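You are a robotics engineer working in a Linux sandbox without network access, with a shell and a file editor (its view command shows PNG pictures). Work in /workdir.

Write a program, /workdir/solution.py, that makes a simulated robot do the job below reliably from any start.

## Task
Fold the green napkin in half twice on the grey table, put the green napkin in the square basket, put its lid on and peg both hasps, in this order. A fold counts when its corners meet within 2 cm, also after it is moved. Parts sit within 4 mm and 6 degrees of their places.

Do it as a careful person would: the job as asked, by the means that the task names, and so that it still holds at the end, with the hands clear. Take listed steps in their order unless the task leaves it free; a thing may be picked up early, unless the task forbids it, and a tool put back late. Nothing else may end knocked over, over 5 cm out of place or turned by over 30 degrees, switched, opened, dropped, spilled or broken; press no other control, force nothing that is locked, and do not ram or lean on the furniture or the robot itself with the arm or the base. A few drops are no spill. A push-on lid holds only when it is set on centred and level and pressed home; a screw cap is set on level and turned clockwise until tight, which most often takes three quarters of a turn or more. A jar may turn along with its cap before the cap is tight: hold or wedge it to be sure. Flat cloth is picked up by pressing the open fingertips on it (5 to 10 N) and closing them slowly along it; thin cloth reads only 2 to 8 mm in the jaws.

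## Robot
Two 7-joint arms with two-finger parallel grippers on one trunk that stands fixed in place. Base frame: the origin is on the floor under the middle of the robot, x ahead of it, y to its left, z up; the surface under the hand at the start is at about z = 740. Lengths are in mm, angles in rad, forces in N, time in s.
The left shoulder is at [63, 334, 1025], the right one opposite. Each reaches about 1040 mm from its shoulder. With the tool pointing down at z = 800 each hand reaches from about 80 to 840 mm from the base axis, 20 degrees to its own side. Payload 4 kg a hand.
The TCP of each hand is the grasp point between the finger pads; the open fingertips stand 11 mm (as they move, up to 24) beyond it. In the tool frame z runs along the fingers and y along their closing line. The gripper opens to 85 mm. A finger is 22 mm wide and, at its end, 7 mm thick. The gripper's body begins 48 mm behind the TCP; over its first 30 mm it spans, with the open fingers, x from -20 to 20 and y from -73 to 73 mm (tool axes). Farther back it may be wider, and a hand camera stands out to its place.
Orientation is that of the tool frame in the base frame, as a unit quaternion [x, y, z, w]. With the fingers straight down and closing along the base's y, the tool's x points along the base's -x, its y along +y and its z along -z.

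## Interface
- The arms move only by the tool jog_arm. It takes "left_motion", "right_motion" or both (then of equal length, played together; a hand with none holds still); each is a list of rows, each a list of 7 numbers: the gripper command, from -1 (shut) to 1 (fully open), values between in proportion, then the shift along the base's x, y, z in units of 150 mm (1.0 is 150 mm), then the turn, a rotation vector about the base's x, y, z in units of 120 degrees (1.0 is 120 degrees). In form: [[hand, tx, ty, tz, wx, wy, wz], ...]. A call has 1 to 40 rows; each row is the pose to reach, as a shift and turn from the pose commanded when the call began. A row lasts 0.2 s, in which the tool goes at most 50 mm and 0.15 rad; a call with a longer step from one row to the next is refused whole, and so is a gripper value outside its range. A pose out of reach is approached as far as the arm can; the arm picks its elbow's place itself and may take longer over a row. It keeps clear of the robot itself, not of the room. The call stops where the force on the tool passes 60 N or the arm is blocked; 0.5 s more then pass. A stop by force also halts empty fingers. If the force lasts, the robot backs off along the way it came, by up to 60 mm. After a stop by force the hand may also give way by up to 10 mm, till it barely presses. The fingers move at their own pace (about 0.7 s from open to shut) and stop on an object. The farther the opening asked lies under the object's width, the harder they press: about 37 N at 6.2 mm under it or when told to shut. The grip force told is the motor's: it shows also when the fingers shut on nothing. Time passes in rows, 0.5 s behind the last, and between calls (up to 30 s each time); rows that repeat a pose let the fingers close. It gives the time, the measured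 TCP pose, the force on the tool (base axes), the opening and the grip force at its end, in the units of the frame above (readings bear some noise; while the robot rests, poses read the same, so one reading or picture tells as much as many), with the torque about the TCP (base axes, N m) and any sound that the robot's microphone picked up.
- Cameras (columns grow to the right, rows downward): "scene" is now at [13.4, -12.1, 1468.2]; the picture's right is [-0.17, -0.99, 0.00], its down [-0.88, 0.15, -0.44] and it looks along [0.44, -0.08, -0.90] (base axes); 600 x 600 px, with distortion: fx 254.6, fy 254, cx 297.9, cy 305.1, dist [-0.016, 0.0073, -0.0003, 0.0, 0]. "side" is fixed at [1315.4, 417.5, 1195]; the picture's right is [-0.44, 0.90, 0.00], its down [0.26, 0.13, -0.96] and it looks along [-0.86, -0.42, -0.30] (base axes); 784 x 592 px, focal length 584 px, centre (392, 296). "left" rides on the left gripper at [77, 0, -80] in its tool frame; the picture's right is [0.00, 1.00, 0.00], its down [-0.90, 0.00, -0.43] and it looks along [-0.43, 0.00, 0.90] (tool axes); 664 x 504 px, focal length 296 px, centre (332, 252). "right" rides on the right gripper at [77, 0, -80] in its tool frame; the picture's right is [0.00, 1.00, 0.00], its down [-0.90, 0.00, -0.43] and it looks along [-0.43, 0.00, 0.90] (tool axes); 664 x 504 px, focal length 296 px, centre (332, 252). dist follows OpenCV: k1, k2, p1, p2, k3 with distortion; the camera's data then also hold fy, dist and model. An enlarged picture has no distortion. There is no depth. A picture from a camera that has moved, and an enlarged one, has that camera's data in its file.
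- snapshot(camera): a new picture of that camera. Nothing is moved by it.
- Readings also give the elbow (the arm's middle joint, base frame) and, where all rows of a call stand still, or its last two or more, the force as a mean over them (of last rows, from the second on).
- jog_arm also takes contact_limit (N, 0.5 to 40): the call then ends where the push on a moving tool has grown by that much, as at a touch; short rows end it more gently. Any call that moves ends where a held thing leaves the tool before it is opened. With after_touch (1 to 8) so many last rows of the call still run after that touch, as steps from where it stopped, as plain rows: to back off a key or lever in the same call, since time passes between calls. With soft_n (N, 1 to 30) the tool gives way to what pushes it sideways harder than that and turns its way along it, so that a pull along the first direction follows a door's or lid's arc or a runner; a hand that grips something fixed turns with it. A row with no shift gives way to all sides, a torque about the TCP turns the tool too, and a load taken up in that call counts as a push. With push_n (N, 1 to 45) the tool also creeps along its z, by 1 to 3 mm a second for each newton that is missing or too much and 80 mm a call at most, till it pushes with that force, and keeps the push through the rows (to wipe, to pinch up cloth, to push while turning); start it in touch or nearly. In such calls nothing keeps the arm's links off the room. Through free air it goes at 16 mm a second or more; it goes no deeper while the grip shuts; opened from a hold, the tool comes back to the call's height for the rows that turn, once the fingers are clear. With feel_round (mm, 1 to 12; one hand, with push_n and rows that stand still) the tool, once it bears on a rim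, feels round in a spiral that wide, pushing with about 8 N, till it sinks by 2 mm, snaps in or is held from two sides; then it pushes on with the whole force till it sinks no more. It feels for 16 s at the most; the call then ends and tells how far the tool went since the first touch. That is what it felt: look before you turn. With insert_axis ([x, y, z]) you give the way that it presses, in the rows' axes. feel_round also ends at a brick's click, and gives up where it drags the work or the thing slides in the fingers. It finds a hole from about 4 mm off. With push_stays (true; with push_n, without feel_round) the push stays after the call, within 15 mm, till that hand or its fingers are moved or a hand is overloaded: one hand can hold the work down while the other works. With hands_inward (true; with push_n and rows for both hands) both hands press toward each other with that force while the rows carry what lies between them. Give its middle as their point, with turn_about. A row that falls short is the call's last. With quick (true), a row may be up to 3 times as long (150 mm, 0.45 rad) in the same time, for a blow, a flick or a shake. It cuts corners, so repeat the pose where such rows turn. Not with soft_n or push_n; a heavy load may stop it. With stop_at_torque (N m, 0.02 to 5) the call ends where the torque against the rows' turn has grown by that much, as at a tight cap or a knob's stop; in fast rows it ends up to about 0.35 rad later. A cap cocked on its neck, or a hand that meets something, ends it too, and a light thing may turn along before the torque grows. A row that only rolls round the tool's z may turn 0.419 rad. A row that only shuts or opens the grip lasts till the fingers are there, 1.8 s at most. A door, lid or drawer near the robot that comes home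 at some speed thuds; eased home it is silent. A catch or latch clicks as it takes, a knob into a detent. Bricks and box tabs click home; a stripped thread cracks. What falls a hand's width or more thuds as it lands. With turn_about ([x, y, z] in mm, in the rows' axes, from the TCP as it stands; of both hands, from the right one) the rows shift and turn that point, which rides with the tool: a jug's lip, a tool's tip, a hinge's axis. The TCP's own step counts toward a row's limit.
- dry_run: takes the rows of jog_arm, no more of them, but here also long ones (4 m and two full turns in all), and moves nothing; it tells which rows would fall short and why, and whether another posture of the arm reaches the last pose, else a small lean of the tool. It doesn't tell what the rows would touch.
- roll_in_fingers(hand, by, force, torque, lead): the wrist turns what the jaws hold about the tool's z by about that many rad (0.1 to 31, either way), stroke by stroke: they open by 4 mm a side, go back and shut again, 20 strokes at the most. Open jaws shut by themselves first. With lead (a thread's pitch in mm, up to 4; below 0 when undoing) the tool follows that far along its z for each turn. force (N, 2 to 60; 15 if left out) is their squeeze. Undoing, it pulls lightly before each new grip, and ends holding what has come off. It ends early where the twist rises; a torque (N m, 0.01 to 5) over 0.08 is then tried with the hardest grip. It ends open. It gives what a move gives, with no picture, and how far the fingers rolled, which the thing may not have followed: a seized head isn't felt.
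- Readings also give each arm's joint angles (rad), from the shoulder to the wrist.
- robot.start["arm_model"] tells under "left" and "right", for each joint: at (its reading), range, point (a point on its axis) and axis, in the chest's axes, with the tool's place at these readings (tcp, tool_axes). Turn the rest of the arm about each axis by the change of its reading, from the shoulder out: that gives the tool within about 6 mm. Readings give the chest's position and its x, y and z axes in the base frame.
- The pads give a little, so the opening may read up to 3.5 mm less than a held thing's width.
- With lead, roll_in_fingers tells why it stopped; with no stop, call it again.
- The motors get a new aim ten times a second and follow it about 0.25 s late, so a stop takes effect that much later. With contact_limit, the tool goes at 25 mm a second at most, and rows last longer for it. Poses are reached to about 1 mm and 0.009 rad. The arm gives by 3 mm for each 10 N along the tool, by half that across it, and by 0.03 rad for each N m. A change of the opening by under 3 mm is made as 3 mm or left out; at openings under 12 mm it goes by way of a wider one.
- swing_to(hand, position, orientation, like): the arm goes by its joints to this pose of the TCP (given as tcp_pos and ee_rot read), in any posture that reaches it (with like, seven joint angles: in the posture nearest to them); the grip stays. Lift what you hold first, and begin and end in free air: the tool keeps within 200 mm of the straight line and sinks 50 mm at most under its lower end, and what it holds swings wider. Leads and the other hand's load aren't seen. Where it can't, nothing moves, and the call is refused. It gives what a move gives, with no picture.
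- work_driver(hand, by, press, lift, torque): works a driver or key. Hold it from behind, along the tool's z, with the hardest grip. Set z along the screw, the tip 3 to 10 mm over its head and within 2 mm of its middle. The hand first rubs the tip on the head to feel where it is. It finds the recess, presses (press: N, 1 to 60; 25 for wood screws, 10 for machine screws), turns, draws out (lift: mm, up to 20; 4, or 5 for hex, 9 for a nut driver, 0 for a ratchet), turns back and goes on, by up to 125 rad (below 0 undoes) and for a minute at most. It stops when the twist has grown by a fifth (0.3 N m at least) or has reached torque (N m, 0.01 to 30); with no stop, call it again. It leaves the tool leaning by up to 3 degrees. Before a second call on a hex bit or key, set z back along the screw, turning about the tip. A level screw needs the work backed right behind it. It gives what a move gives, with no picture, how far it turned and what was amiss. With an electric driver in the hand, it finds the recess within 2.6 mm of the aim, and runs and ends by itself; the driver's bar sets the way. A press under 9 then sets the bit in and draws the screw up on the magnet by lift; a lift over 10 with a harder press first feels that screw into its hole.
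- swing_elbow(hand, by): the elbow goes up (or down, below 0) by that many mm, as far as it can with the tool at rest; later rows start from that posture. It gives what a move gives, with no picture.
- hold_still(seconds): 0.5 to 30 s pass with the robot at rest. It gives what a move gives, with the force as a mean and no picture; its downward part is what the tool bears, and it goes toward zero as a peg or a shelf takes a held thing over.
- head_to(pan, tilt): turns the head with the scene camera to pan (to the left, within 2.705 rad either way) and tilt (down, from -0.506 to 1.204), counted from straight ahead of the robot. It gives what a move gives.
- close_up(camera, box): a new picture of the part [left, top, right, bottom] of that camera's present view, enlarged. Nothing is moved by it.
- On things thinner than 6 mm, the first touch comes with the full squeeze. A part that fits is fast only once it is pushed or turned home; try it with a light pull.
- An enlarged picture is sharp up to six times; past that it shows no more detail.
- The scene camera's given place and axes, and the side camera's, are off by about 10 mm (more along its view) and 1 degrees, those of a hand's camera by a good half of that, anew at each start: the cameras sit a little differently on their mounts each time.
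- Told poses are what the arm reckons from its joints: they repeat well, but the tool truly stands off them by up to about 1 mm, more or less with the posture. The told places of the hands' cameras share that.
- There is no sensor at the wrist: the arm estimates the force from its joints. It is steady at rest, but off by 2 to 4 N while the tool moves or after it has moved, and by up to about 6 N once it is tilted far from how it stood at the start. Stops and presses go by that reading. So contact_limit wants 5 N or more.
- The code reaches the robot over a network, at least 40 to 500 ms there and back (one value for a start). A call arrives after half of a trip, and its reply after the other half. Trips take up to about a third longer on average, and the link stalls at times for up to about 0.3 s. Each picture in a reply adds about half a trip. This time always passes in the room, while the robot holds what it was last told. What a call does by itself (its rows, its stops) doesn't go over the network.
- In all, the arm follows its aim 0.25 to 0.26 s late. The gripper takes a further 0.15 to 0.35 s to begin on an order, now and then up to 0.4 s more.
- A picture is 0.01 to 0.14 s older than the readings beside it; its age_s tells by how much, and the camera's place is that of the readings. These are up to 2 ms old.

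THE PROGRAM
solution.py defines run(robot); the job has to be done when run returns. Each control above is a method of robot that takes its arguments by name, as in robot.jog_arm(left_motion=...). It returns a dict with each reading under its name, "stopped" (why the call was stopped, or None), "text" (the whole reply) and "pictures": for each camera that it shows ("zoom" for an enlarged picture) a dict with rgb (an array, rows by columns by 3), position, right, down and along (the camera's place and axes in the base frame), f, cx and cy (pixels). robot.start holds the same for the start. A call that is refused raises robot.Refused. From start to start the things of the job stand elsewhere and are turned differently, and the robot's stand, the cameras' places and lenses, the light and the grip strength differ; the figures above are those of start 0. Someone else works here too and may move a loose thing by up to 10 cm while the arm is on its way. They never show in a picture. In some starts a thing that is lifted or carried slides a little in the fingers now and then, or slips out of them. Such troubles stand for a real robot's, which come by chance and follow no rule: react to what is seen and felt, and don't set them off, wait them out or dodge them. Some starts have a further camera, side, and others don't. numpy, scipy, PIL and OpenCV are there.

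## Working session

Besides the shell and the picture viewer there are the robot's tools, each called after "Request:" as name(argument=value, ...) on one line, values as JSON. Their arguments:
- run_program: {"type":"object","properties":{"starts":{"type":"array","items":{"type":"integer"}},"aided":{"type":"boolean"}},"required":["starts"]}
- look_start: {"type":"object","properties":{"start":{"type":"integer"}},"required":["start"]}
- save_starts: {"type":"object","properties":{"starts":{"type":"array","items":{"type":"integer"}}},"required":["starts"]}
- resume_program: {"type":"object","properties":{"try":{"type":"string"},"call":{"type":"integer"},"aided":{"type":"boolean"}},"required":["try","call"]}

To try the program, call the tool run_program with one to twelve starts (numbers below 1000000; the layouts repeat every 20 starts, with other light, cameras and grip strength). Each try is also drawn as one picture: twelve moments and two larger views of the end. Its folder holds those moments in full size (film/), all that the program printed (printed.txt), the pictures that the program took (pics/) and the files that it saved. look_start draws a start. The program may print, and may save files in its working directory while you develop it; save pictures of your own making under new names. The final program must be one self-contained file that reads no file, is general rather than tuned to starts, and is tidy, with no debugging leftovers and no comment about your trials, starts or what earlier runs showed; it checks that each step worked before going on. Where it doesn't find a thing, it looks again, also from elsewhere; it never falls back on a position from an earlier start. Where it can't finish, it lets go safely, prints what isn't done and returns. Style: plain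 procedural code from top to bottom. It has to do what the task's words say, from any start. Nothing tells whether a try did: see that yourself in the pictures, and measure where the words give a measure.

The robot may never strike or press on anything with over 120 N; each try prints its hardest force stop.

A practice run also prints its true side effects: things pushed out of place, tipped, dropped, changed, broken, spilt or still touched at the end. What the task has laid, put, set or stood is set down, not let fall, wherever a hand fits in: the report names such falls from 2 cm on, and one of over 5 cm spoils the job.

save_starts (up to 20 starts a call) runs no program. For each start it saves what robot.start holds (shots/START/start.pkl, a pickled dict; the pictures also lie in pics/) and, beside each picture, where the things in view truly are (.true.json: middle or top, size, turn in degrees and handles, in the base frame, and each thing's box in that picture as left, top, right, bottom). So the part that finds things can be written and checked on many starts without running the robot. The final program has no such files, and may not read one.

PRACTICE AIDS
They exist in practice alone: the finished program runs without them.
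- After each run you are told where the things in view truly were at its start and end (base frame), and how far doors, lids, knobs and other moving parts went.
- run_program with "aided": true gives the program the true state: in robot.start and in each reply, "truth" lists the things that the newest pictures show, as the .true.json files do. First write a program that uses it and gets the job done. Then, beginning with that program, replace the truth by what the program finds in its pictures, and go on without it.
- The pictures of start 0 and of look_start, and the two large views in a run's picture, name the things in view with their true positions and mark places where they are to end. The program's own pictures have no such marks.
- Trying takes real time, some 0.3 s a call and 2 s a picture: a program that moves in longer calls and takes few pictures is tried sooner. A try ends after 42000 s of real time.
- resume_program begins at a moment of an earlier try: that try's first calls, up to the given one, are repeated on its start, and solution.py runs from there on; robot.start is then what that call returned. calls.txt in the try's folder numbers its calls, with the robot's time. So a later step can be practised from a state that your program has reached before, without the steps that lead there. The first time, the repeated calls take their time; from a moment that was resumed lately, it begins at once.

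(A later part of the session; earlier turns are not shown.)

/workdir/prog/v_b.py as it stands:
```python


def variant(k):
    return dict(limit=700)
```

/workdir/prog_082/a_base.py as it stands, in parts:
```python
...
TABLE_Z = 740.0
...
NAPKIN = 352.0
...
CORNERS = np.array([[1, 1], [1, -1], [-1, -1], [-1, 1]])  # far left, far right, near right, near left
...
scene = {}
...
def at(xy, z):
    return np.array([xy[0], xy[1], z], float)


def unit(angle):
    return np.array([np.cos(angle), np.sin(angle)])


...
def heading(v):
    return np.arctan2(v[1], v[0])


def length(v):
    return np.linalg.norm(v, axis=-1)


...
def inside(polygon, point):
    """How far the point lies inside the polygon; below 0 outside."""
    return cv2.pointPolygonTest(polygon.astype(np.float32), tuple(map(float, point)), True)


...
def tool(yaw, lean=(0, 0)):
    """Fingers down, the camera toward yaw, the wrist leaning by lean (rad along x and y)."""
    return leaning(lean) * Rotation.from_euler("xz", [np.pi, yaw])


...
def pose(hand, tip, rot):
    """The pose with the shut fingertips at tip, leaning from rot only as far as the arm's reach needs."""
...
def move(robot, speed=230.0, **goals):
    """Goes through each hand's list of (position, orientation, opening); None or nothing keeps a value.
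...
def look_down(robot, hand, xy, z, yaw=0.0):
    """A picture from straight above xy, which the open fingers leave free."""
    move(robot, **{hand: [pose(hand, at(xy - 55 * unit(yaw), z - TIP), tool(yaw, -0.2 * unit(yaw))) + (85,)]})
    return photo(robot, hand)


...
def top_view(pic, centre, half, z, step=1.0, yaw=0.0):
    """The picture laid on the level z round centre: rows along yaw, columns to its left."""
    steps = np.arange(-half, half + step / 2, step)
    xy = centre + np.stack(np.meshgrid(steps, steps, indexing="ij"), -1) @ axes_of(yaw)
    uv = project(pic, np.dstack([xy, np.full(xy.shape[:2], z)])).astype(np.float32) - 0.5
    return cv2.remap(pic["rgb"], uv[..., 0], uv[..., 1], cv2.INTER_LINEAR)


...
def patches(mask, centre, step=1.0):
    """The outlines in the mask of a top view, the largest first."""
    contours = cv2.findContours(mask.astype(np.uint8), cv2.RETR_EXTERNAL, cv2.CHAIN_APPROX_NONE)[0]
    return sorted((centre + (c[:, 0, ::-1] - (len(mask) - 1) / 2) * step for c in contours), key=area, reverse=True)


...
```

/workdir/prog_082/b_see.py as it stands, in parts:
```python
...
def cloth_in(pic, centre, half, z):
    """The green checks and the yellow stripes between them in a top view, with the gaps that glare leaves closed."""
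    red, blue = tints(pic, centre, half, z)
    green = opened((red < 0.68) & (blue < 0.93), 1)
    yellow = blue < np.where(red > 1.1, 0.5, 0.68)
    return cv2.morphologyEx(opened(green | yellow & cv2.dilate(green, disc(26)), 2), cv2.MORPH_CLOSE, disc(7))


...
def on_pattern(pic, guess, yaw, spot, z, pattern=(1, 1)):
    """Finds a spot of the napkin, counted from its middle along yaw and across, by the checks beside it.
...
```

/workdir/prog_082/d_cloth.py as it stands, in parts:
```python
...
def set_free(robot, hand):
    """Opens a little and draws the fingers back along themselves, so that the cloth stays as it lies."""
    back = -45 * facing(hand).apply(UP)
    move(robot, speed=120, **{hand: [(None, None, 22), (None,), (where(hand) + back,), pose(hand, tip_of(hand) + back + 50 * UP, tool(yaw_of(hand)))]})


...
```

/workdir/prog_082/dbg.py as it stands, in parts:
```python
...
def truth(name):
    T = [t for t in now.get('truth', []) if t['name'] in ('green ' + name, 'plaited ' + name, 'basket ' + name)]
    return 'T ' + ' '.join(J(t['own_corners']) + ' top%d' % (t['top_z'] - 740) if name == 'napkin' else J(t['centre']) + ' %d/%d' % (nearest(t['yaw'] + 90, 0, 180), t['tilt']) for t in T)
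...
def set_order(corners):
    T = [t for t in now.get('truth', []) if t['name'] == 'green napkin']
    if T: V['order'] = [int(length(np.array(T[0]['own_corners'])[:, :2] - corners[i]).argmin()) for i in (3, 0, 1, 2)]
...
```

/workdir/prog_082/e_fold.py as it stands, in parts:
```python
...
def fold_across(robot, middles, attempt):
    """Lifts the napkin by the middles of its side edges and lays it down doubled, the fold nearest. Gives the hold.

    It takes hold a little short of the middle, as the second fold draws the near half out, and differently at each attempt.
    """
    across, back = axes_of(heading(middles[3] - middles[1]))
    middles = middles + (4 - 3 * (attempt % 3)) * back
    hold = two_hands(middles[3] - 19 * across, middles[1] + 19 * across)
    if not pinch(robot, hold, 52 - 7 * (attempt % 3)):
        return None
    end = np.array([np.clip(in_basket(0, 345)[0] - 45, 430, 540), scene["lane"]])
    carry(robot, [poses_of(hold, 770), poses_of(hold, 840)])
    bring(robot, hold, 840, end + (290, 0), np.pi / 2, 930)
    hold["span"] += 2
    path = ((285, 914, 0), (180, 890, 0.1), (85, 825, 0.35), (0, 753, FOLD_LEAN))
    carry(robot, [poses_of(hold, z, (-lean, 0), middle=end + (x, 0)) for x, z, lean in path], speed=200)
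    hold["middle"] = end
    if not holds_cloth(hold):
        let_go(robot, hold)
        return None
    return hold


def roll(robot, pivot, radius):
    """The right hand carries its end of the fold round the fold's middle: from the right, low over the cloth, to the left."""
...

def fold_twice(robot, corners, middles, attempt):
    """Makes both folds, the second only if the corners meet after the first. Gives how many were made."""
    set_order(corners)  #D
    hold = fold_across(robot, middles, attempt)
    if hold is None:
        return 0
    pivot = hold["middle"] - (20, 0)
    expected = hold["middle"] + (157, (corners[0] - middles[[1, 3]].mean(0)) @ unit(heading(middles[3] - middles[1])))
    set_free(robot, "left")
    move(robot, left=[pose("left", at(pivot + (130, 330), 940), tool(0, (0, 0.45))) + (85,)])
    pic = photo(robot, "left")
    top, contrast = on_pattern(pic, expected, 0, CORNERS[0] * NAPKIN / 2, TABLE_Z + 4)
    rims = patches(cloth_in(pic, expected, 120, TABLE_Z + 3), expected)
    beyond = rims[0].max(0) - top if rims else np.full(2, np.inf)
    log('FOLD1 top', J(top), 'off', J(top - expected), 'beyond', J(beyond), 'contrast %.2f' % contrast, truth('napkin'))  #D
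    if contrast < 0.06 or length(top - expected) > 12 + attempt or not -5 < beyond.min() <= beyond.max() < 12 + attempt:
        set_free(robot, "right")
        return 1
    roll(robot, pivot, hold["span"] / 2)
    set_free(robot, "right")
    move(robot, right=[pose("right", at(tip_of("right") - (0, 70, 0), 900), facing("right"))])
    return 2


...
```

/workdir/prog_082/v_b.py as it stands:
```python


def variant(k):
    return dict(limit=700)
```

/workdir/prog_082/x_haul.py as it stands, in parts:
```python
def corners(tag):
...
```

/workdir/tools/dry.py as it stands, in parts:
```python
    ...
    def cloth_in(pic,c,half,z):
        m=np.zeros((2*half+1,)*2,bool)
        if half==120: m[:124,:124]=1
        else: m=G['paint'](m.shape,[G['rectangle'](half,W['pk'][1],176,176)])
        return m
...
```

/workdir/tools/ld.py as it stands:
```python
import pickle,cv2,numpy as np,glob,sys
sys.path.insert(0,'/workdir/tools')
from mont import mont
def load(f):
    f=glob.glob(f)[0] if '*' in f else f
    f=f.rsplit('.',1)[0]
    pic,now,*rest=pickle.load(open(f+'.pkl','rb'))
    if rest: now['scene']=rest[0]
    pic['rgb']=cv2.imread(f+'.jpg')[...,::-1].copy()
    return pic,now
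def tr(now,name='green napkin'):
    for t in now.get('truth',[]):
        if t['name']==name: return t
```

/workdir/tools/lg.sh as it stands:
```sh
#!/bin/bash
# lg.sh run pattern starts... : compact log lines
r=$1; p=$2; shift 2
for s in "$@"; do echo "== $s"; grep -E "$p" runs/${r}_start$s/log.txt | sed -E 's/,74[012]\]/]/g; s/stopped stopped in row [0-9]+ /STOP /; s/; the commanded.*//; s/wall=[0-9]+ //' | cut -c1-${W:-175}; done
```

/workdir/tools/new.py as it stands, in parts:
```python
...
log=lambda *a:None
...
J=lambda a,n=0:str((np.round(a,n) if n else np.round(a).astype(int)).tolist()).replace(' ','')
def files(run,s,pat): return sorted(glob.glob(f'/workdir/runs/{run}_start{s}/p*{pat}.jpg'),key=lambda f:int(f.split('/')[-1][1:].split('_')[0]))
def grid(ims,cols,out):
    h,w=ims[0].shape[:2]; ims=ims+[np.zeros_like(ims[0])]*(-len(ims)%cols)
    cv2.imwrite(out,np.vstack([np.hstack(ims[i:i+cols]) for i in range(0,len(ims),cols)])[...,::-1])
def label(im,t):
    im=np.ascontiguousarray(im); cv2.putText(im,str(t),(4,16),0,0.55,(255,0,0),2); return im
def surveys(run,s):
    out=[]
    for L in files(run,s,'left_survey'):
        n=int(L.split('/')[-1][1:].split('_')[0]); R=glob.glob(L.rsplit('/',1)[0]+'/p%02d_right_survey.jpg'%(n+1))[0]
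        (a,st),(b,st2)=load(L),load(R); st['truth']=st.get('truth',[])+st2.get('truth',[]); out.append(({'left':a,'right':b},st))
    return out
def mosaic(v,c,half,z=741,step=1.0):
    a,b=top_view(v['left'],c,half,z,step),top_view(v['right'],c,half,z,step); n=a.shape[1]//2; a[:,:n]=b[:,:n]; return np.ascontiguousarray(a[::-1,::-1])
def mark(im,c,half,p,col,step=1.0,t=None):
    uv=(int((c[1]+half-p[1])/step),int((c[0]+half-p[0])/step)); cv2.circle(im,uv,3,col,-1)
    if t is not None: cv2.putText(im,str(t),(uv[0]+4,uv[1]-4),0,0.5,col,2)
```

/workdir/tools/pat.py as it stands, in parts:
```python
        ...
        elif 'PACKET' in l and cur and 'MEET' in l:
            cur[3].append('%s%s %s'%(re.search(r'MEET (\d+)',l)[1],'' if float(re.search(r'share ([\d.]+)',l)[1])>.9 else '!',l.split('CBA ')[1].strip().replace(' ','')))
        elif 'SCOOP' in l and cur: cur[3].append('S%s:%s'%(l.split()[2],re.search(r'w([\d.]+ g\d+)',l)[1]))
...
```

```bash
cd /workdir && cat tools/new.py; grep -c . runs/082_start203/calls.txt
```

```text
import sys; sys.path.insert(0,'/workdir/tools')
from ld import *
log=lambda *a:None
for f in ('a_base','b_see','c_things','d_cloth','e_fold','f_shut'): exec(open(f'/workdir/prog/{f}.py').read())
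J=lambda a,n=0:str((np.round(a,n) if n else np.round(a).astype(int)).tolist()).replace(' ','')
def files(run,s,pat): return sorted(glob.glob(f'/workdir/runs/{run}_start{s}/p*{pat}.jpg'),key=lambda f:int(f.split('/')[-1][1:].split('_')[0]))
def grid(ims,cols,out):
    h,w=ims[0].shape[:2]; ims=ims+[np.zeros_like(ims[0])]*(-len(ims)%cols)
    cv2.imwrite(out,np.vstack([np.hstack(ims[i:i+cols]) for i in range(0,len(ims),cols)])[...,::-1])
def label(im,t):
    im=np.ascontiguousarray(im); cv2.putText(im,str(t),(4,16),0,0.55,(255,0,0),2); return im
def surveys(run,s):
    out=[]
    for L in files(run,s,'left_survey'):
        n=int(L.split('/')[-1][1:].split('_')[0]); R=glob.glob(L.rsplit('/',1)[0]+'/p%02d_right_survey.jpg'%(n+1))[0]
        (a,st),(b,st2)=load(L),load(R); st['truth']=st.get('truth',[])+st2.get('truth',[]); out.append(({'left':a,'right':b},st))
    return out
def mosaic(v,c,half,z=741,step=1.0):
    a,b=top_view(v['left'],c,half,z,step),top_view(v['right'],c,half,z,step); n=a.shape[1]//2; a[:,:n]=b[:,:n]; return np.ascontiguousarray(a[::-1,::-1])
def mark(im,c,half,p,col,step=1.0,t=None):
    uv=(int((c[1]+half-p[1])/step),int((c[0]+half-p[0])/step)); cv2.circle(im,uv,3,col,-1)
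    if t is not None: cv2.putText(im,str(t),(uv[0]+4,uv[1]-4),0,0.5,col,2)
235
```

```bash
cd /workdir && W=200 tools/lg.sh 082 "FOLD1" 200 201 202 203 204 205 206 207 208 209 210 211 | grep -v == ; python - <<'EOF'
exec(open('/workdir/tools/new.py').read())
S=surveys('082',203)
ims=[]
for v,st in S[-3:-1]:
    c=np.array([460,65]); im=mosaic(v,c,220,741,0.7)
    T=[t for t in st['truth'] if t['name']=='green napkin']
    if T:
        for i,p in enumerate(T[0]['own_corners']): mark(im,c,220,p,(255,0,0),0.7,i)
        print(T[0]['own_corners'])
    ims.append(im)
p,st=load(files('082',203,'fold_twice')[0]); ims.append(cv2.resize(p['rgb'],ims[0].shape[:2]))
v,st=S[-1]; c=np.array([490,160]); ims.append(mosaic(v,c,132,744,0.42)[:ims[0].shape[0],:ims[0].shape[1]])
print([i.shape for i in ims])
ims=[cv2.resize(i,(630,630)) for i in ims]
grid(ims,2,'/workdir/v/a.jpg')
EOF
```

```text
 201 FOLD1 top [588,200] off [1,2] beyond [0,2] contrast 0.10 T [[585,-156],[589,-155,744],[591,200,745],[588,198,744]] top28
 218 FOLD1 top [636,250] off [0,1] beyond [2,1] contrast 0.11 T [[627,-108],[636,-104,743],[636,251,748],[634,247,746]] top29
 215 FOLD1 top [597,186] off [0,2] beyond [1,3] contrast 0.09 T [[603,-169],[601,-168,743],[600,188],[598,185]] top25
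 304 FOLD1 top [586,240] off [-1,-2] beyond [2,1] contrast 0.11 T [[560,-128],[579,-94],[585,236],[586,226]] top31
 222 FOLD1 top [700,271] off [3,-2] beyond [1,2] contrast 0.11 T [[695,-88],[699,-83,746],[699,272,747],[698,264,745]] top28
 316 FOLD1 top [697,152] off [0,3] beyond [3,2] contrast 0.11 T [[700,-203],[698,-200,749],[698,153,744],[698,152]] top26
 355 FOLD1 top [589,209] off [2,0] beyond [3,0] contrast 0.11 T [[587,-150],[589,-146,745],[585,206,746],[587,203,746]] top26
 180 FOLD1 top [615,181] off [-7,3] beyond [8,4] contrast 0.10 T [[624,-175],[623,-164,744],[614,187,745],[622,178,746]] top26
 176 FOLD1 top [661,202] off [1,3] beyond [3,2] contrast 0.11 T [[660,-151],[662,-148,744],[662,206],[665,195]] top25
 241 FOLD1 top [674,226] off [2,1] beyond [1,3] contrast 0.11 T [[675,-128],[675,-126,744],[672,226,751],[672,223,748]] top25
 374 FOLD1 top [604,207] off [-1,3] beyond [3,2] contrast 0.11 T [[608,-149],[609,-148,744],[607,207,747],[604,204,745]] top26
 310 FOLD1 top [590,291] off [3,0] beyond [4,2] contrast 0.10 T [[591,-64],[590,-62],[590,294,744],[588,286]] top25
[[280.0, -109.0, 742.0], [635.0, -118.0, 742.0], [641.0, 233.0, 741.0], [297.0, 240.0, 741.0]]
[[280.0, -109.0, 742.0], [635.0, -118.0, 742.0], [641.0, 233.0, 741.0], [296.0, 240.0, 741.0]]
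[(630, 630, 3), (630, 630, 3), (630, 630, 3), (630, 630, 3)]
```

View /workdir/v/a.jpg

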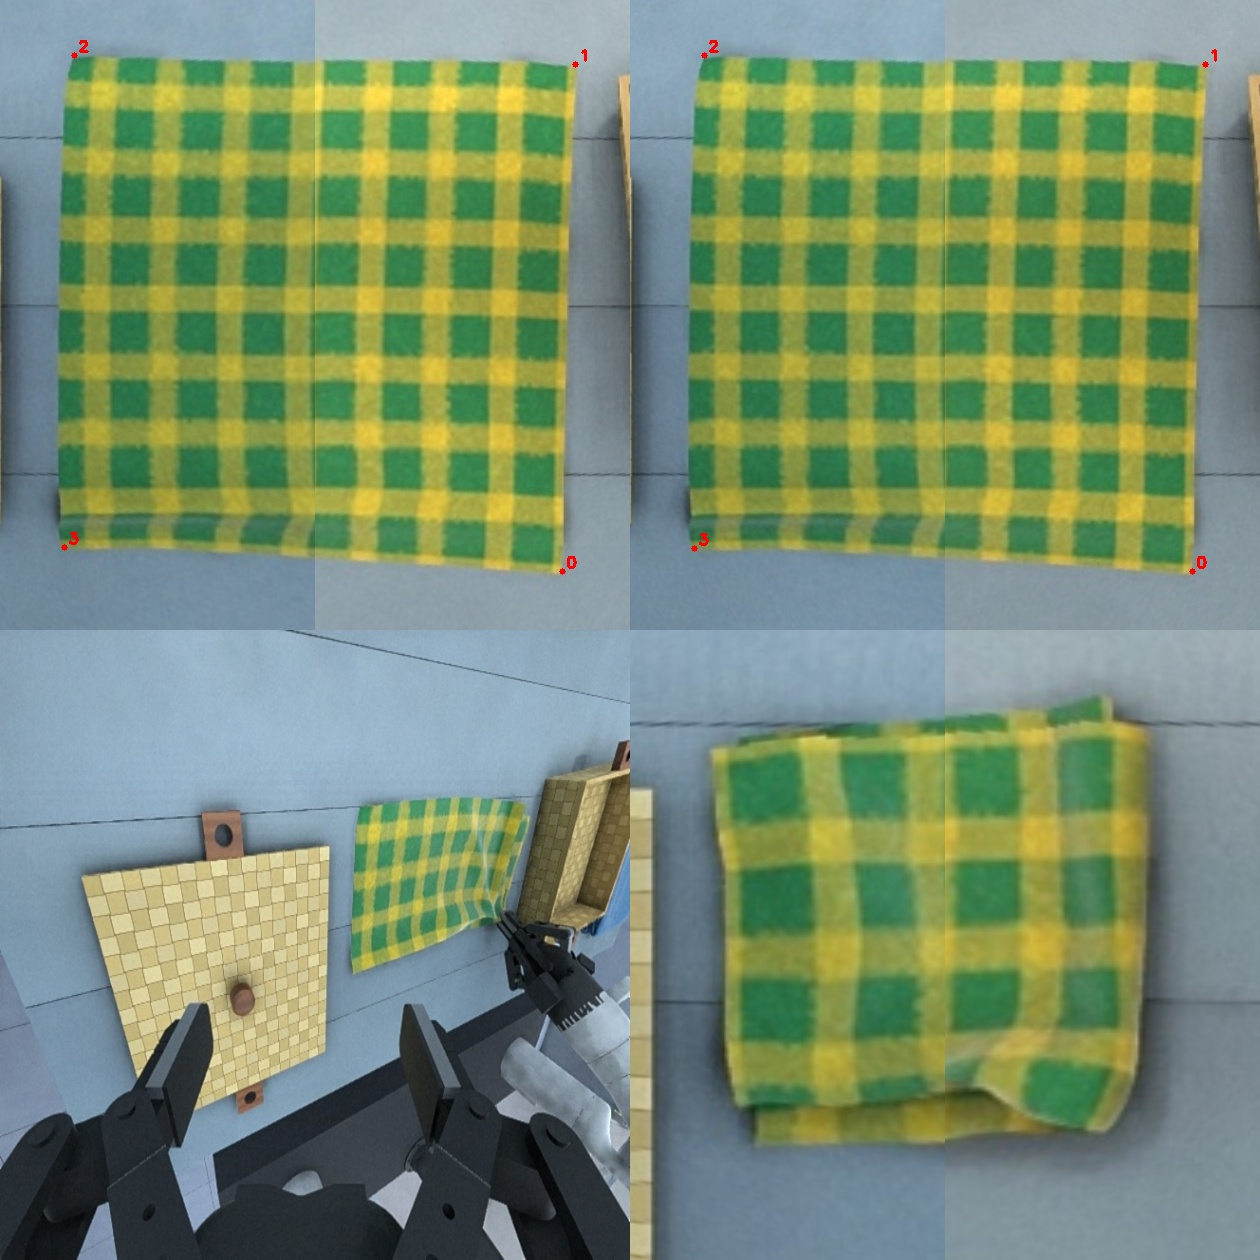

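```bash
cd /workdir && python - <<'EOF'
exec(open('/workdir/tools/new.py').read())
ims=[]
for run,s in [('082',203),('081',145),('082',200),('082',207),('082',204),('082',209)]:
    p,st=load(files(run,s,'fold_twice')[-1])
    T=[t for t in st['truth'] if t['name']=='green napkin'][0]['own_corners']
    c=np.array([np.mean(T,0)[0]-80,scene.get('lane',np.mean(T,0)[1])])
    im=np.ascontiguousarray(top_view(p,c,210,743,0.7)[::-1,::-1])
    for i,q in enumerate(T): mark(im,c,210,q,(255,0,0),0.7,i)
    ims.append(label(im[130:470],f'{run}:{s}'))
grid(ims,2,'/workdir/v/a.jpg')
EOF
```

```text
(no output)
```

View /workdir/v/a.jpg

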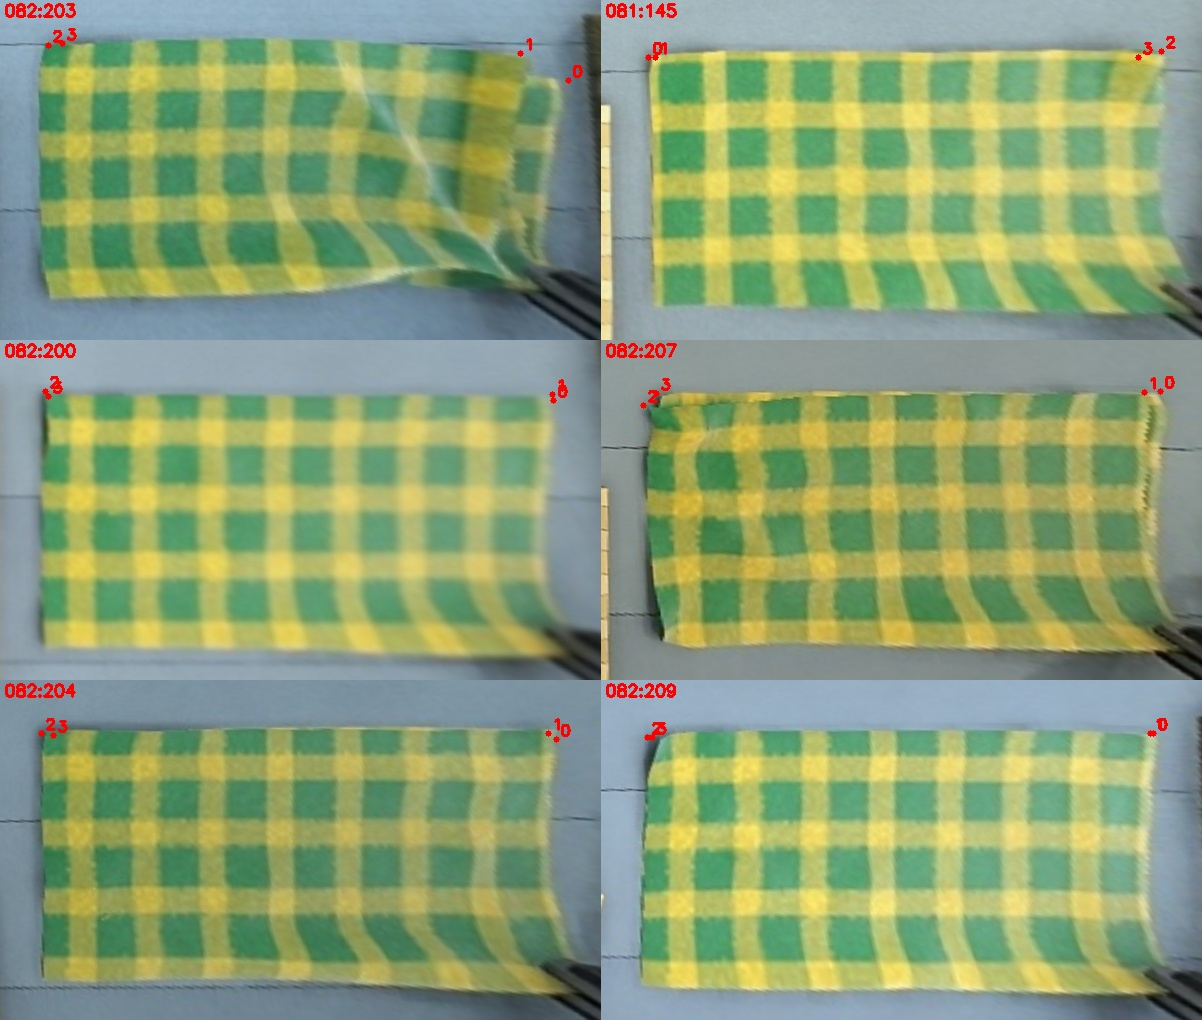

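```bash
cd /workdir && W=200 tools/lg.sh 082 "PINCH" 203 200 207 | tail -22 | cut -c1-140; cat > /tmp/f1.py <<'EOF'
exec(open('/workdir/tools/new.py').read())
import re
rows=[]
for d in sorted(glob.glob('/workdir/runs/07[4-9]_*')+glob.glob('/workdir/runs/08[0-9]_*')):
    fs=sorted(glob.glob(d+'/p*fold_twice.jpg'),key=lambda f:int(f.split('/')[-1][1:].split('_')[0]))
    ev=[]
    for l in open(d+'/log.txt'):
        if ' FLAT ' in l: flat=l
        elif 'FOLD1' in l: ev.append([flat,l,None])
        elif 'PACKET' in l and 'MEET' in l and ev and ev[-1][2] is None: ev[-1][2]=int(re.search(r'MEET (\d+)',l)[1])
    if len(ev)!=len(fs): continue
    for (flat,l,meet),f in zip(ev,fs):
        try:
            pat=np.sign(eval(flat.split()[-1])); top=np.array(eval(re.search(r'top (\[.*?\])',l)[1]),float); T=np.array([c[:2] for c in eval(re.search(r'T (\[\[.*\]\])',l)[1])],float)
        except Exception as e: continue
        if pat.shape!=(2,): continue
        p,st=load(f)
        o=np.argsort(T[:,1]); dr=length(T[o[0]]-T[o[1]]); dl=length(T[o[2]]-T[o[3]])
        ex=top-(0,352)
        r,c=on_pattern(p,ex,0,CORNERS[1]*NAPKIN/2,TABLE_Z+4,pat)
        rims=patches(cloth_in(p,ex,60,TABLE_Z+3),ex)
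        rim=rims[0] if rims else None
        near=rim[length(rim-r)<50]
        b=((near-r)*(1,-1)).max(0) if len(near) else (99,99)
        rows.append((d.split('/')[-1].replace('_start',':'),J(pat),int(dl),int(dr),meet,J(r-ex),'%.2f'%c,J(b),int(inside(rim,r))))
for r in sorted(rows,key=lambda r:-r[3]): print(*r)
EOF
python /tmp/f1.py > /tmp/f1.txt; wc -l /tmp/f1.txt; head -24 /tmp/f1.txt; echo; grep " \[1,1\] [0-9]* [0-9]* " /tmp/f1.txt | awk '$2=="[1,1]"' | tail -n +2 | cut -d' ' -f1,3- | paste - - 
```

```text
== 203
  80 PINCH l [590.7,158.1,768.6] F[1,0,2] w2.5 g4 q7 -1.6 | r [573.2,-37.2,767.1] F[0,-2,1] w2.9 g14 q7 -2.0
 110 PINCH l [408.9,188.6,770.3] F[1,0,1] w2.2 g16 q7 -1.7 | r [416.4,-96.2,768.6] F[1,0,0] w2.2 g21 q7 -2.0
 146 PINCH l [298.5,-50.9,768.7] F[0,0,0] w2.2 g22 q7 -1.2 | r [613.0,-36.1,766.8] F[0,-2,1] w2.5 g8 q7 -0.5
 184 PINCH l [285.1,-76.8,769.2] F[0,0,1] w2.2 g16 q7 -1.2 | r [605.9,-79.0,767.2] F[1,-2,1] w2.2 g22 q7 -0.5
 218 PINCH l [581.0,222.7,769.8] F[1,0,1] w2.2 g22 q7 -1.6 | r [578.4,-97.6,767.1] F[0,-2,-1] w2.2 g22 q7 -1.8
 249 PINCH l [378.9,-66.4,768.9] F[0,-1,-1] w2.2 g22 q7 -1.1 | r [697.1,-72.0,765.3] F[1,-3,1] w2.2 g19 q7 -0.4
 291 PINCH l [459.6,223.7,769.8] F[1,0,1] w2.2 g22 q7 -1.6 | r [454.7,-91.8,769.6] F[0,-2,-1] w2.5 g21 q7 -1.9
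== 200
  79 PINCH l [646.6,78.6,766.2] F[0,-1,1] w2.0 g16 q7 -1.6 | r [590.3,-122.8,767.9] F[0,0,2] w2.0 g21 q7 -2.0
 118 PINCH l [407.5,168.5,769.4] F[0,0,-1] w2.0 g20 q7 -1.8 | r [425.2,-160.2,768.3] F[-1,1,0] w2.0 g20 q7 -1.9
 149 PINCH l [624.4,155.2,766.2] F[1,0,0] w2.0 g21 q7 -0.3 | r [324.6,168.1,767.0] F[0,1,0] w2.0 g20 q7 -1.4
 187 PINCH l [465.7,187.3,768.8] F[0,0,0] w2.0 g20 q7 -1.6 | r [476.9,-130.1,768.0] F[-1,0,0] w2.0 g20 q7 -1.8
== 207
  90 PINCH l [562.9,49.4,767.2] F[1,0,-1] w2.4 g4 q7 -1.9 | r [546.3,-152.6,768.0] F[0,1,-1] w1.9 g21 q7 -1.8
 128 PINCH l [685.6,121.2,767.1] F[-1,-2,1] w1.9 g8 q7 -0.4 | r [373.9,124.1,767.7] F[0,0,-1] w1.9 g22 q7 -1.2
 165 PINCH l [453.9,173.7,769.2] F[-2,-1,-1] w1.9 g22 q7 -1.7 | r [459.6,-141.6,768.6] F[-1,1,-1] w1.9 g22 q7 -1.8
0 /tmp/f1.txt
Traceback (most recent call last):
  File "/tmp/f1.py", line 23, in <module>
    near=rim[length(rim-r)<50]
                    ~~~^~
TypeError: unsupported operand type(s) for -: 'NoneType' and 'float'
```

```bash
cd /workdir && sed -i 's/        rim=rims\[0\] if rims else None/        if not rims: print("none",f); continue\n        rim=rims[0]/' /tmp/f1.py && python /tmp/f1.py > /tmp/f1.txt; wc -l /tmp/f1.txt; head -24 /tmp/f1.txt; echo; awk '$2=="[1,1]"' /tmp/f1.txt | cut -d' ' -f1,3- | paste - - 
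```

```text
40 /tmp/f1.txt
none /workdir/runs/080_start107/p40_left_fold_twice.jpg
none /workdir/runs/080_start113/p36_left_fold_twice.jpg
none /workdir/runs/080_start121/p26_left_fold_twice.jpg
none /workdir/runs/080_start123/p41_left_fold_twice.jpg
none /workdir/runs/080_start124/p28_left_fold_twice.jpg
none /workdir/runs/080_start125/p26_left_fold_twice.jpg
none /workdir/runs/080_start128/p26_left_fold_twice.jpg
none /workdir/runs/080_start129/p26_left_fold_twice.jpg
none /workdir/runs/081_start139/p30_left_fold_twice.jpg
none /workdir/runs/081_start141/p26_left_fold_twice.jpg
none /workdir/runs/081_start145/p38_left_fold_twice.jpg
none /workdir/runs/081_start150/p26_left_fold_twice.jpg
none /workdir/runs/081_start161/p26_left_fold_twice.jpg
none /workdir/runs/081_start170/p32_left_fold_twice.jpg
none /workdir/runs/081_start177/p29_left_fold_twice.jpg
none /workdir/runs/081_start177/p34_left_fold_twice.jpg
none /workdir/runs/081_start177/p46_left_fold_twice.jpg
none /workdir/runs/082_start200/p30_left_fold_twice.jpg
none /workdir/runs/082_start201/p30_left_fold_twice.jpg
none /workdir/runs/082_start202/p28_left_fold_twice.jpg
none /workdir/runs/082_start205/p34_left_fold_twice.jpg
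none /workdir/runs/082_start206/p38_left_fold_twice.jpg
none /workdir/runs/082_start208/p24_left_fold_twice.jpg
none /workdir/runs/082_start209/p28_left_fold_twice.jpg

082:203 10 38 53 [-2,-7] 0.04 [-4,-2] -24	082:207 12 11 19 [5,12] 0.08 [-20,8] -23
080:136 5 9 6 [-1,-1] 0.06 [-1,-39] -41	081:135 6 6 14 [2,-1] 0.07 [1,9] 0
082:204 8 6 15 [0,2] 0.07 [0,4] 0	080:100 10 4 12 [0,11] 0.07 [0,7] -5
081:142 2 4 15 [2,-2] 0.06 [-1,-32] -32	081:135 8 3 15 [6,7] 0.06 [-2,5] -1
```

```bash
cd /workdir && cat > /tmp/f2.py <<'EOF'
import glob,re,numpy as np
for d in sorted(glob.glob('/workdir/runs/07[0-9]_*')+glob.glob('/workdir/runs/08[0-9]_*')):
    ev=[]; flat=pin=None
    try: L=list(open(d+'/log.txt'))
    except: continue
    for l in L:
        if ' FLAT ' in l: flat=l
        elif ' PINCH ' in l: pin=l
        elif 'FOLD1' in l: ev.append([flat,l,None,pin])
        elif 'PACKET' in l and 'MEET' in l and ev and ev[-1][2] is None: ev[-1][2]=re.search(r'MEET (\d+)',l)[1]+' '+l.split('CBA ')[1].strip().replace(' ','')
    for flat,l,meet,pin in ev:
        try:
            pat=np.sign(eval(flat.split()[-1])); T=np.array([c[:2] for c in eval(re.search(r'T (\[\[.*\]\])',l)[1])],float)
            assert pat.shape==(2,)
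        except Exception as e: continue
        if pat.min()<0: continue
        print(d.split('/')[-1].replace('_start',':'),re.findall(r'w([\d.]+) g',pin),'R',(T[1]-T[0]).astype(int).tolist(),'L',(T[2]-T[3]).astype(int).tolist(),re.search(r'off (\S+)',l)[1],meet)
EOF
python /tmp/f2.py | sed "s/'//g"; grep -n "SHIFT\|roll(robot, pivot, hold\|pinch(robot, hold, 5" prog_080/e_fold.py prog_080/a_base.py
```

```text
070:0 [2.1, 2.1] R [3, 4] L [4, 5] [0,0] 11 [4,5,1][-1,5,2][9,2,5]
070:10 [2.0, 2.0] R [5, 6] L [-4, 2] [-1,-8] 13 [-5,2,0][-8,1,2][4,-1,7]
070:11 [2.0, 2.0] R [2, 3] L [7, 7] [-1,2] 20 [6,7,1][7,4,1][19,3,7]
070:15 [2.1, 2.1] R [3, 4] L [1, 5] [-4,6] 11 [0,5,1][-3,1,2][8,0,4]
070:17 [1.9, 1.9] R [1, 1] L [2, 3] [-3,3] 17 [1,3,1][4,0,1][16,-4,4]
070:4 [2.0, 2.0] R [2, 3] L [5, 2] [-1,2] 15 [3,3,1][4,-2,2][14,-3,5]
070:49 [2.0, 2.0] R [2, 2] L [7, 6] [-3,4] 15 [6,6,1][3,4,2][14,-1,4]
070:9 [2.2, 2.2] R [1, 4] L [0, 5] [-7,0] 13 [-2,5,0][-1,8,1][10,6,4]
071:17 [1.9, 1.9] R [2, 1] L [2, 2] [-4,1] 12 [1,2,1][-1,-5,2][9,-7,2]
071:24 [2.0, 2.0] R [3, 1] L [-2, 5] [-3,1] 17 [-2,4,1][2,1,1][12,-4,5]
071:4 [2.0, 2.0] R [8, 2] L [2, 5] [-4,-1] 13 [2,6,1][2,4,2][12,0,5]
071:64 [2.0, 2.0] R [0, 2] L [1, 4] [-5,1] 14 [0,4,2][2,1,2][13,0,5]
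071:8 [2.0, 2.0] R [-2, 3] L [-4, 1] [-3,1] 16 [-4,2,0][-3,-6,2][8,-8,5]
071:9 [2.2, 2.2] R [-1, 6] L [-2, 3] [-4,2] 15 [-4,4,1][-2,3,1][11,3,2]
072:102 [2.0, 2.0] R [2, 3] L [4, 7] [-1,0] 10 [2,8,0][-1,1,2][9,1,3]
072:107 [1.9, 1.9] R [2, 8] L [0, 9] [-2,3] 16 [0,8,1][-2,-5,2][9,-4,5]
072:113 [1.9, 1.9] R [4, 0] L [1, 3] [-3,4] 16 [0,4,0][3,-3,2][11,-6,5]
072:114 [2.0, 2.0] R [4, 1] L [-1, 4] [-1,-1] 18 [-1,5,2][4,-7,1][11,-8,1]
072:119 [2.0, 2.0] R [5, 2] L [-2, 4] [0,0] 10 [-3,4,1][-4,-2,2][2,-4,4]
073:100 [2.0, 2.0] R [1, 2] L [5, 3] [-5,3] 14 [4,4,1][3,1,2][13,1,5]
073:103 [1.9, 1.9] R [0, 4] L [-4, 1] [-1,-1] 14 [-5,2,0][-2,4,1][9,4,3]
073:106 [2.1, 2.1] R [3, 3] L [1, 8] [-4,2] 11 [1,8,2][2,-1,2][9,0,4]
073:107 [1.9, 1.9] R [2, 0] L [-2, 1] [-6,0] 15 [-2,2,1][2,6,1][12,2,5]
073:109 [1.9, 1.9] R [0, 3] L [-2, 2] [-1,1] 12 [-2,2,1][-4,3,1][8,1,3]
073:111 [2.0, 2.0] R [4, 0] L [5, 5] [-1,0] 8 [5,5,1][0,4,2][7,2,2]
073:112 [2.1, 2.1] R [1, 2] L [5, 7] [-1,0] 16 [4,7,2][6,3,2][15,4,4]
073:113 [1.9, 1.9] R [1, -3] L [2, 2] [-3,3] 15 [1,2,1][4,1,2][14,-4,3]
073:118 [2.0, 2.0] R [1, 3] L [1, 8] [-4,1] 13 [1,7,1][2,0,1][11,0,5]
073:132 [1.9, 1.9] R [11, 5] L [2, 7] [-1,3] 11 [3,8,1][-2,6,2][7,0,4]
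073:136 [2.1, 2.1] R [1, 2] L [0, 1] [1,-1] 13 [1,2,3][1,0,4][11,-1,6]
080:100 [2.0, 2.0] R [-1, 4] L [8, 7] [-4,1] 12 [-2,4,0][-6,0,2][5,-2,5]
080:107 [1.9, 1.9] R [1, -2] L [0, 2] [-2,1] 13 [-1,2,2][2,0,2][11,-4,3]
080:113 [1.9, 1.9] R [2, 1] L [4, 3] [-2,3] 16 [4,3,2][6,0,2][16,-3,1]
080:123 [1.9, 1.9] R [-1, -1] L [1, -1] [-6,4] 15 [-1,1,0][3,3,1][14,0,3]
080:124 [2.1, 2.1] R [1, 4] L [3, 7] [-1,4] 12 [2,7,1][1,3,2][11,2,5]
080:128 [2.0, 2.0] R [2, 2] L [5, 4] [0,-1] 11 [4,4,0][0,1,2][10,-1,5]
080:129 [2.0, 2.0] R [2, 3] L [0, 2] [0,-2] 11 [0,2,1][-2,3,2][8,-1,2]
080:136 [2.1, 2.1] R [2, 9] L [3, 5] [1,2] 6 [3,4,1][-2,1,2][4,1,4]
081:135 [1.9, 1.9] R [-1, -3] L [1, -8] [-7,8] 15 [-2,-8,1][-1,-3,2][10,-10,4]
081:135 [1.9, 1.9] R [2, 6] L [0, 6] [-2,0] 14 [-1,6,0][-7,3,1][5,-1,6]
081:139 [1.9, 1.9] R [2, 3] L [-2, 1] [-2,0] 14 [-3,1,1][1,-1,3][10,-3,2]
081:142 [2.1, 2.1] R [-4, 1] L [2, 1] [-5,3] 15 [1,1,1][0,-1,2][14,-5,2]
081:150 [1.9, 1.9] R [2, 1] L [1, 1] [-3,1] 12 [1,2,1][-11,4,1][-1,4,5]
081:170 [2.0, 2.0] R [4, 2] L [-1, 6] [-4,2] 9 [-1,8,3][-5,6,3][3,4,6]
081:177 [2.0, 2.0] R [6, -5] L [3, 0] [-4,2] 14 [2,0,0][-7,-2,5][-2,-12,7]
082:200 [2.0, 2.0] R [4, 1] L [3, 2] [1,2] 12 [2,3,1][2,-2,2][10,-5,5]
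082:201 [2.0, 2.0] R [9, 4] L [2, 4] [0,1] 11 [1,4,2][-3,1,2][7,-3,6]
082:202 [2.0, 2.0] R [-2, 1] L [2, 3] [0,2] 12 [1,3,1][-1,1,2][11,1,2]
082:203 [2.2, 2.5] R [19, 34] L [-1, 10] [-1,-2] 53 [-2,15,-6][-27,-20,1][-6,28,-4]
082:204 [2.0, 2.0] R [4, 5] L [1, 8] [3,-2] 15 [1,8,1][-8,13,1][0,11,6]
082:205 [1.9, 1.9] R [-2, 3] L [0, 1] [0,3] 15 [0,1,1][-2,-3,2][11,-8,4]
082:206 [2.0, 2.0] R [2, 4] L [-2, 3] [2,0] 10 [-4,3,0][-6,8,1][4,6,3]
082:207 [1.9, 1.9] R [-1, 11] L [-8, 9] [-7,3] 19 [-9,9,0][-2,1,0][9,4,2]
082:208 [1.9, 1.9] R [2, 3] L [-3, 11] [1,3] 13 [-4,12,1][-5,6,2][3,4,4]
082:209 [1.9, 1.9] R [0, 2] L [0, 3] [2,1] 15 [-1,3,1][3,2,1][14,0,2]
082:210 [2.0, 2.0] R [1, 1] L [3, 3] [-1,3] 12 [3,3,2][1,1,3][10,0,6]
082:211 [2.1, 2.1] R [-1, 2] L [2, 8] [3,0] 13 [2,9,1][1,5,2][12,3,3]
prog_080/e_fold.py:15:    if not pinch(robot, hold, 52):
prog_080/e_fold.py:45:    middles = middles - FOLD_SHIFT * unit(lie_of(corners))
prog_080/e_fold.py:50:    expected = hold["middle"] + (155 + FOLD_SHIFT, (corners[0] - middles[[1, 3]].mean(0)) @ unit(heading(middles[3] - middles[1])))
prog_080/e_fold.py:61:    roll(robot, pivot, hold["span"] / 2)
prog_080/e_fold.py:179:        if pinch(robot, hold, 50, TABLE_Z + 7):
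prog_080/a_base.py:28:CHECK_SHIFT = 14.75   # from the middle of a green check to the napkin's middle, either way
prog_080/a_base.py:29:FOLD_SHIFT = 4.0      # the first fold is taken this much short of the middle, as the second one draws its near half out
```

```bash
cd /workdir && cat > /tmp/ed.py <<'EOF'
files={n:open(f'/workdir/prog/{n}.py').read() for n in ('e_fold',)}
def sub(n,a,b):
    assert files[n].count(a)==1,(n,a,files[n].count(a))
    files[n]=files[n].replace(a,b)
t=files['e_fold']; a=t.index('def fold_twice('); b=t.index('    roll(robot, pivot, hold["span"] / 2)')
files['e_fold']=t[:a]+'''def doubled_well(robot, expected, limit):
    """Whether the top layer's two loose corners lie where expected, with the lower ones not far beyond them."""
    centre = expected.mean(0) + (-50, 25)
    pic = look_down(robot, "left", centre, 1000)
    rim = np.vstack([centre, *patches(cloth_in(pic, centre, 260, TABLE_Z + 3), centre)])
    well = True
    for guess, corner in zip(expected, CORNERS):
        top, contrast = on_pattern(pic, guess, 0, corner * NAPKIN / 2, TABLE_Z + 4)
        beyond = ((rim[length(rim - top) < 60] - top) * corner).max(0, initial=-60)
        log('FOLD1' if corner[1] > 0 else 'RIGHT', 'top', J(top), 'off', J(top - guess), 'beyond', J(beyond), 'contrast %.2f' % contrast, truth('napkin'))  #D
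        well &= contrast > 0.06 and length(top - guess) < limit and -6 < beyond.min() <= beyond.max() < limit
    return well


def fold_twice(robot, corners, middles, attempt):
    """Makes both folds, the second only if the corners meet after the first. Gives how many were made."""
    set_order(corners)  #D
    hold = fold_across(robot, middles, attempt)
    if hold is None:
        return 0
    aside = (corners[:2] - middles[[1, 3]].mean(0)) @ unit(heading(middles[3] - middles[1]))
    set_free(robot, "left")
    if not doubled_well(robot, hold["middle"] + np.c_[(155, 155), aside], 14 + attempt):
        set_free(robot, "right")
        return 1
    pivot = hold["middle"] - (20, 0)
    move(robot, left=[pose("left", at(pivot + (130, 330), 940), tool(0, (0, 0.45)))])
'''+t[b:]
sub('e_fold','(4 - 3 * (attempt % 3)) * back','(2 - 2 * (attempt % 3)) * back')
for n,t in files.items(): open(f'/workdir/prog/{n}.py','w').write(t)
d=open('/workdir/tools/dry.py').read()
d=d.replace("if half==120: m[:124,:124]=1","if half==260: m[140:312,59:412]=1")
open('/workdir/tools/dry.py','w').write(d)
EOF
python /tmp/ed.py && tools/build.sh v_b.py && python tools/dry.py 0 1 5 12 19 && grep -E "FOLD1|RIGHT" /tmp/dry/log.txt; sed -n 1,75p prog/e_fold.py | tail -45
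```

```text
0 t=411 done 3 lane 23 []
1 t=409 done 3 lane 74 []
5 t=410 done 3 lane -28 []
12 t=418 done 3 lane 149 []
19 t=398 done 3 lane -98 []
 277 FOLD1 top [695,78] off [0,0] beyond [1,0] contrast 0.10 T 
 277 RIGHT top [695,-274] off [0,0] beyond [1,0] contrast 0.10 T 
    return hold


def roll(robot, pivot, radius):
    """The right hand carries its end of the fold round the fold's middle: from the right, low over the cloth, to the left."""
    poses, tilt = [], 0.25
    for angle in np.linspace(0, np.pi - 0.07, 25)[1:]:
        ray = np.array([np.sin(angle) * np.cos(tilt), -np.cos(angle), np.sin(angle) * np.sin(tilt)])
        down = np.array([np.tan(FOLD_LEAN), 0, -1])
        down -= (down @ ray) * ray
        down /= length(down)
        poses.append(pose("right", at(pivot, 786) + (radius + 1.1 * angle) * ray + 33 * down, Rotation.from_matrix(np.c_[ray, np.cross(down, ray), down])))
    move(robot, cloth=True, speed=200, right=poses)


def doubled_well(robot, expected, limit):
    """Whether the top layer's two loose corners lie where expected, with the lower ones not far beyond them."""
    centre = expected.mean(0) + (-50, 25)
    pic = look_down(robot, "left", centre, 1000)
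    rim = np.vstack([centre, *patches(cloth_in(pic, centre, 260, TABLE_Z + 3), centre)])
    well = True
    for guess, corner in zip(expected, CORNERS):
        top, contrast = on_pattern(pic, guess, 0, corner * NAPKIN / 2, TABLE_Z + 4)
        beyond = ((rim[length(rim - top) < 60] - top) * corner).max(0, initial=-60)
        log('FOLD1' if corner[1] > 0 else 'RIGHT', 'top', J(top), 'off', J(top - guess), 'beyond', J(beyond), 'contrast %.2f' % contrast, truth('napkin'))  #D
        well &= contrast > 0.06 and length(top - guess) < limit and -6 < beyond.min() <= beyond.max() < limit
    return well


def fold_twice(robot, corners, middles, attempt):
    """Makes both folds, the second only if the corners meet after the first. Gives how many were made."""
    set_order(corners)  #D
    hold = fold_across(robot, middles, attempt)
    if hold is None:
        return 0
    aside = (corners[:2] - middles[[1, 3]].mean(0)) @ unit(heading(middles[3] - middles[1]))
    set_free(robot, "left")
    if not doubled_well(robot, hold["middle"] + np.c_[(155, 155), aside], 14 + attempt):
        set_free(robot, "right")
        return 1
    pivot = hold["middle"] - (20, 0)
    move(robot, left=[pose("left", at(pivot + (130, 330), 940), tool(0, (0, 0.45)))])
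    roll(robot, pivot, hold["span"] / 2)
    set_free(robot, "right")
    move(robot, right=[pose("right", at(tip_of("right") - (0, 70, 0), 900), facing("right"))])
```

```bash
cd /workdir && cp -r prog prog_083
```

```text
(no output)
```

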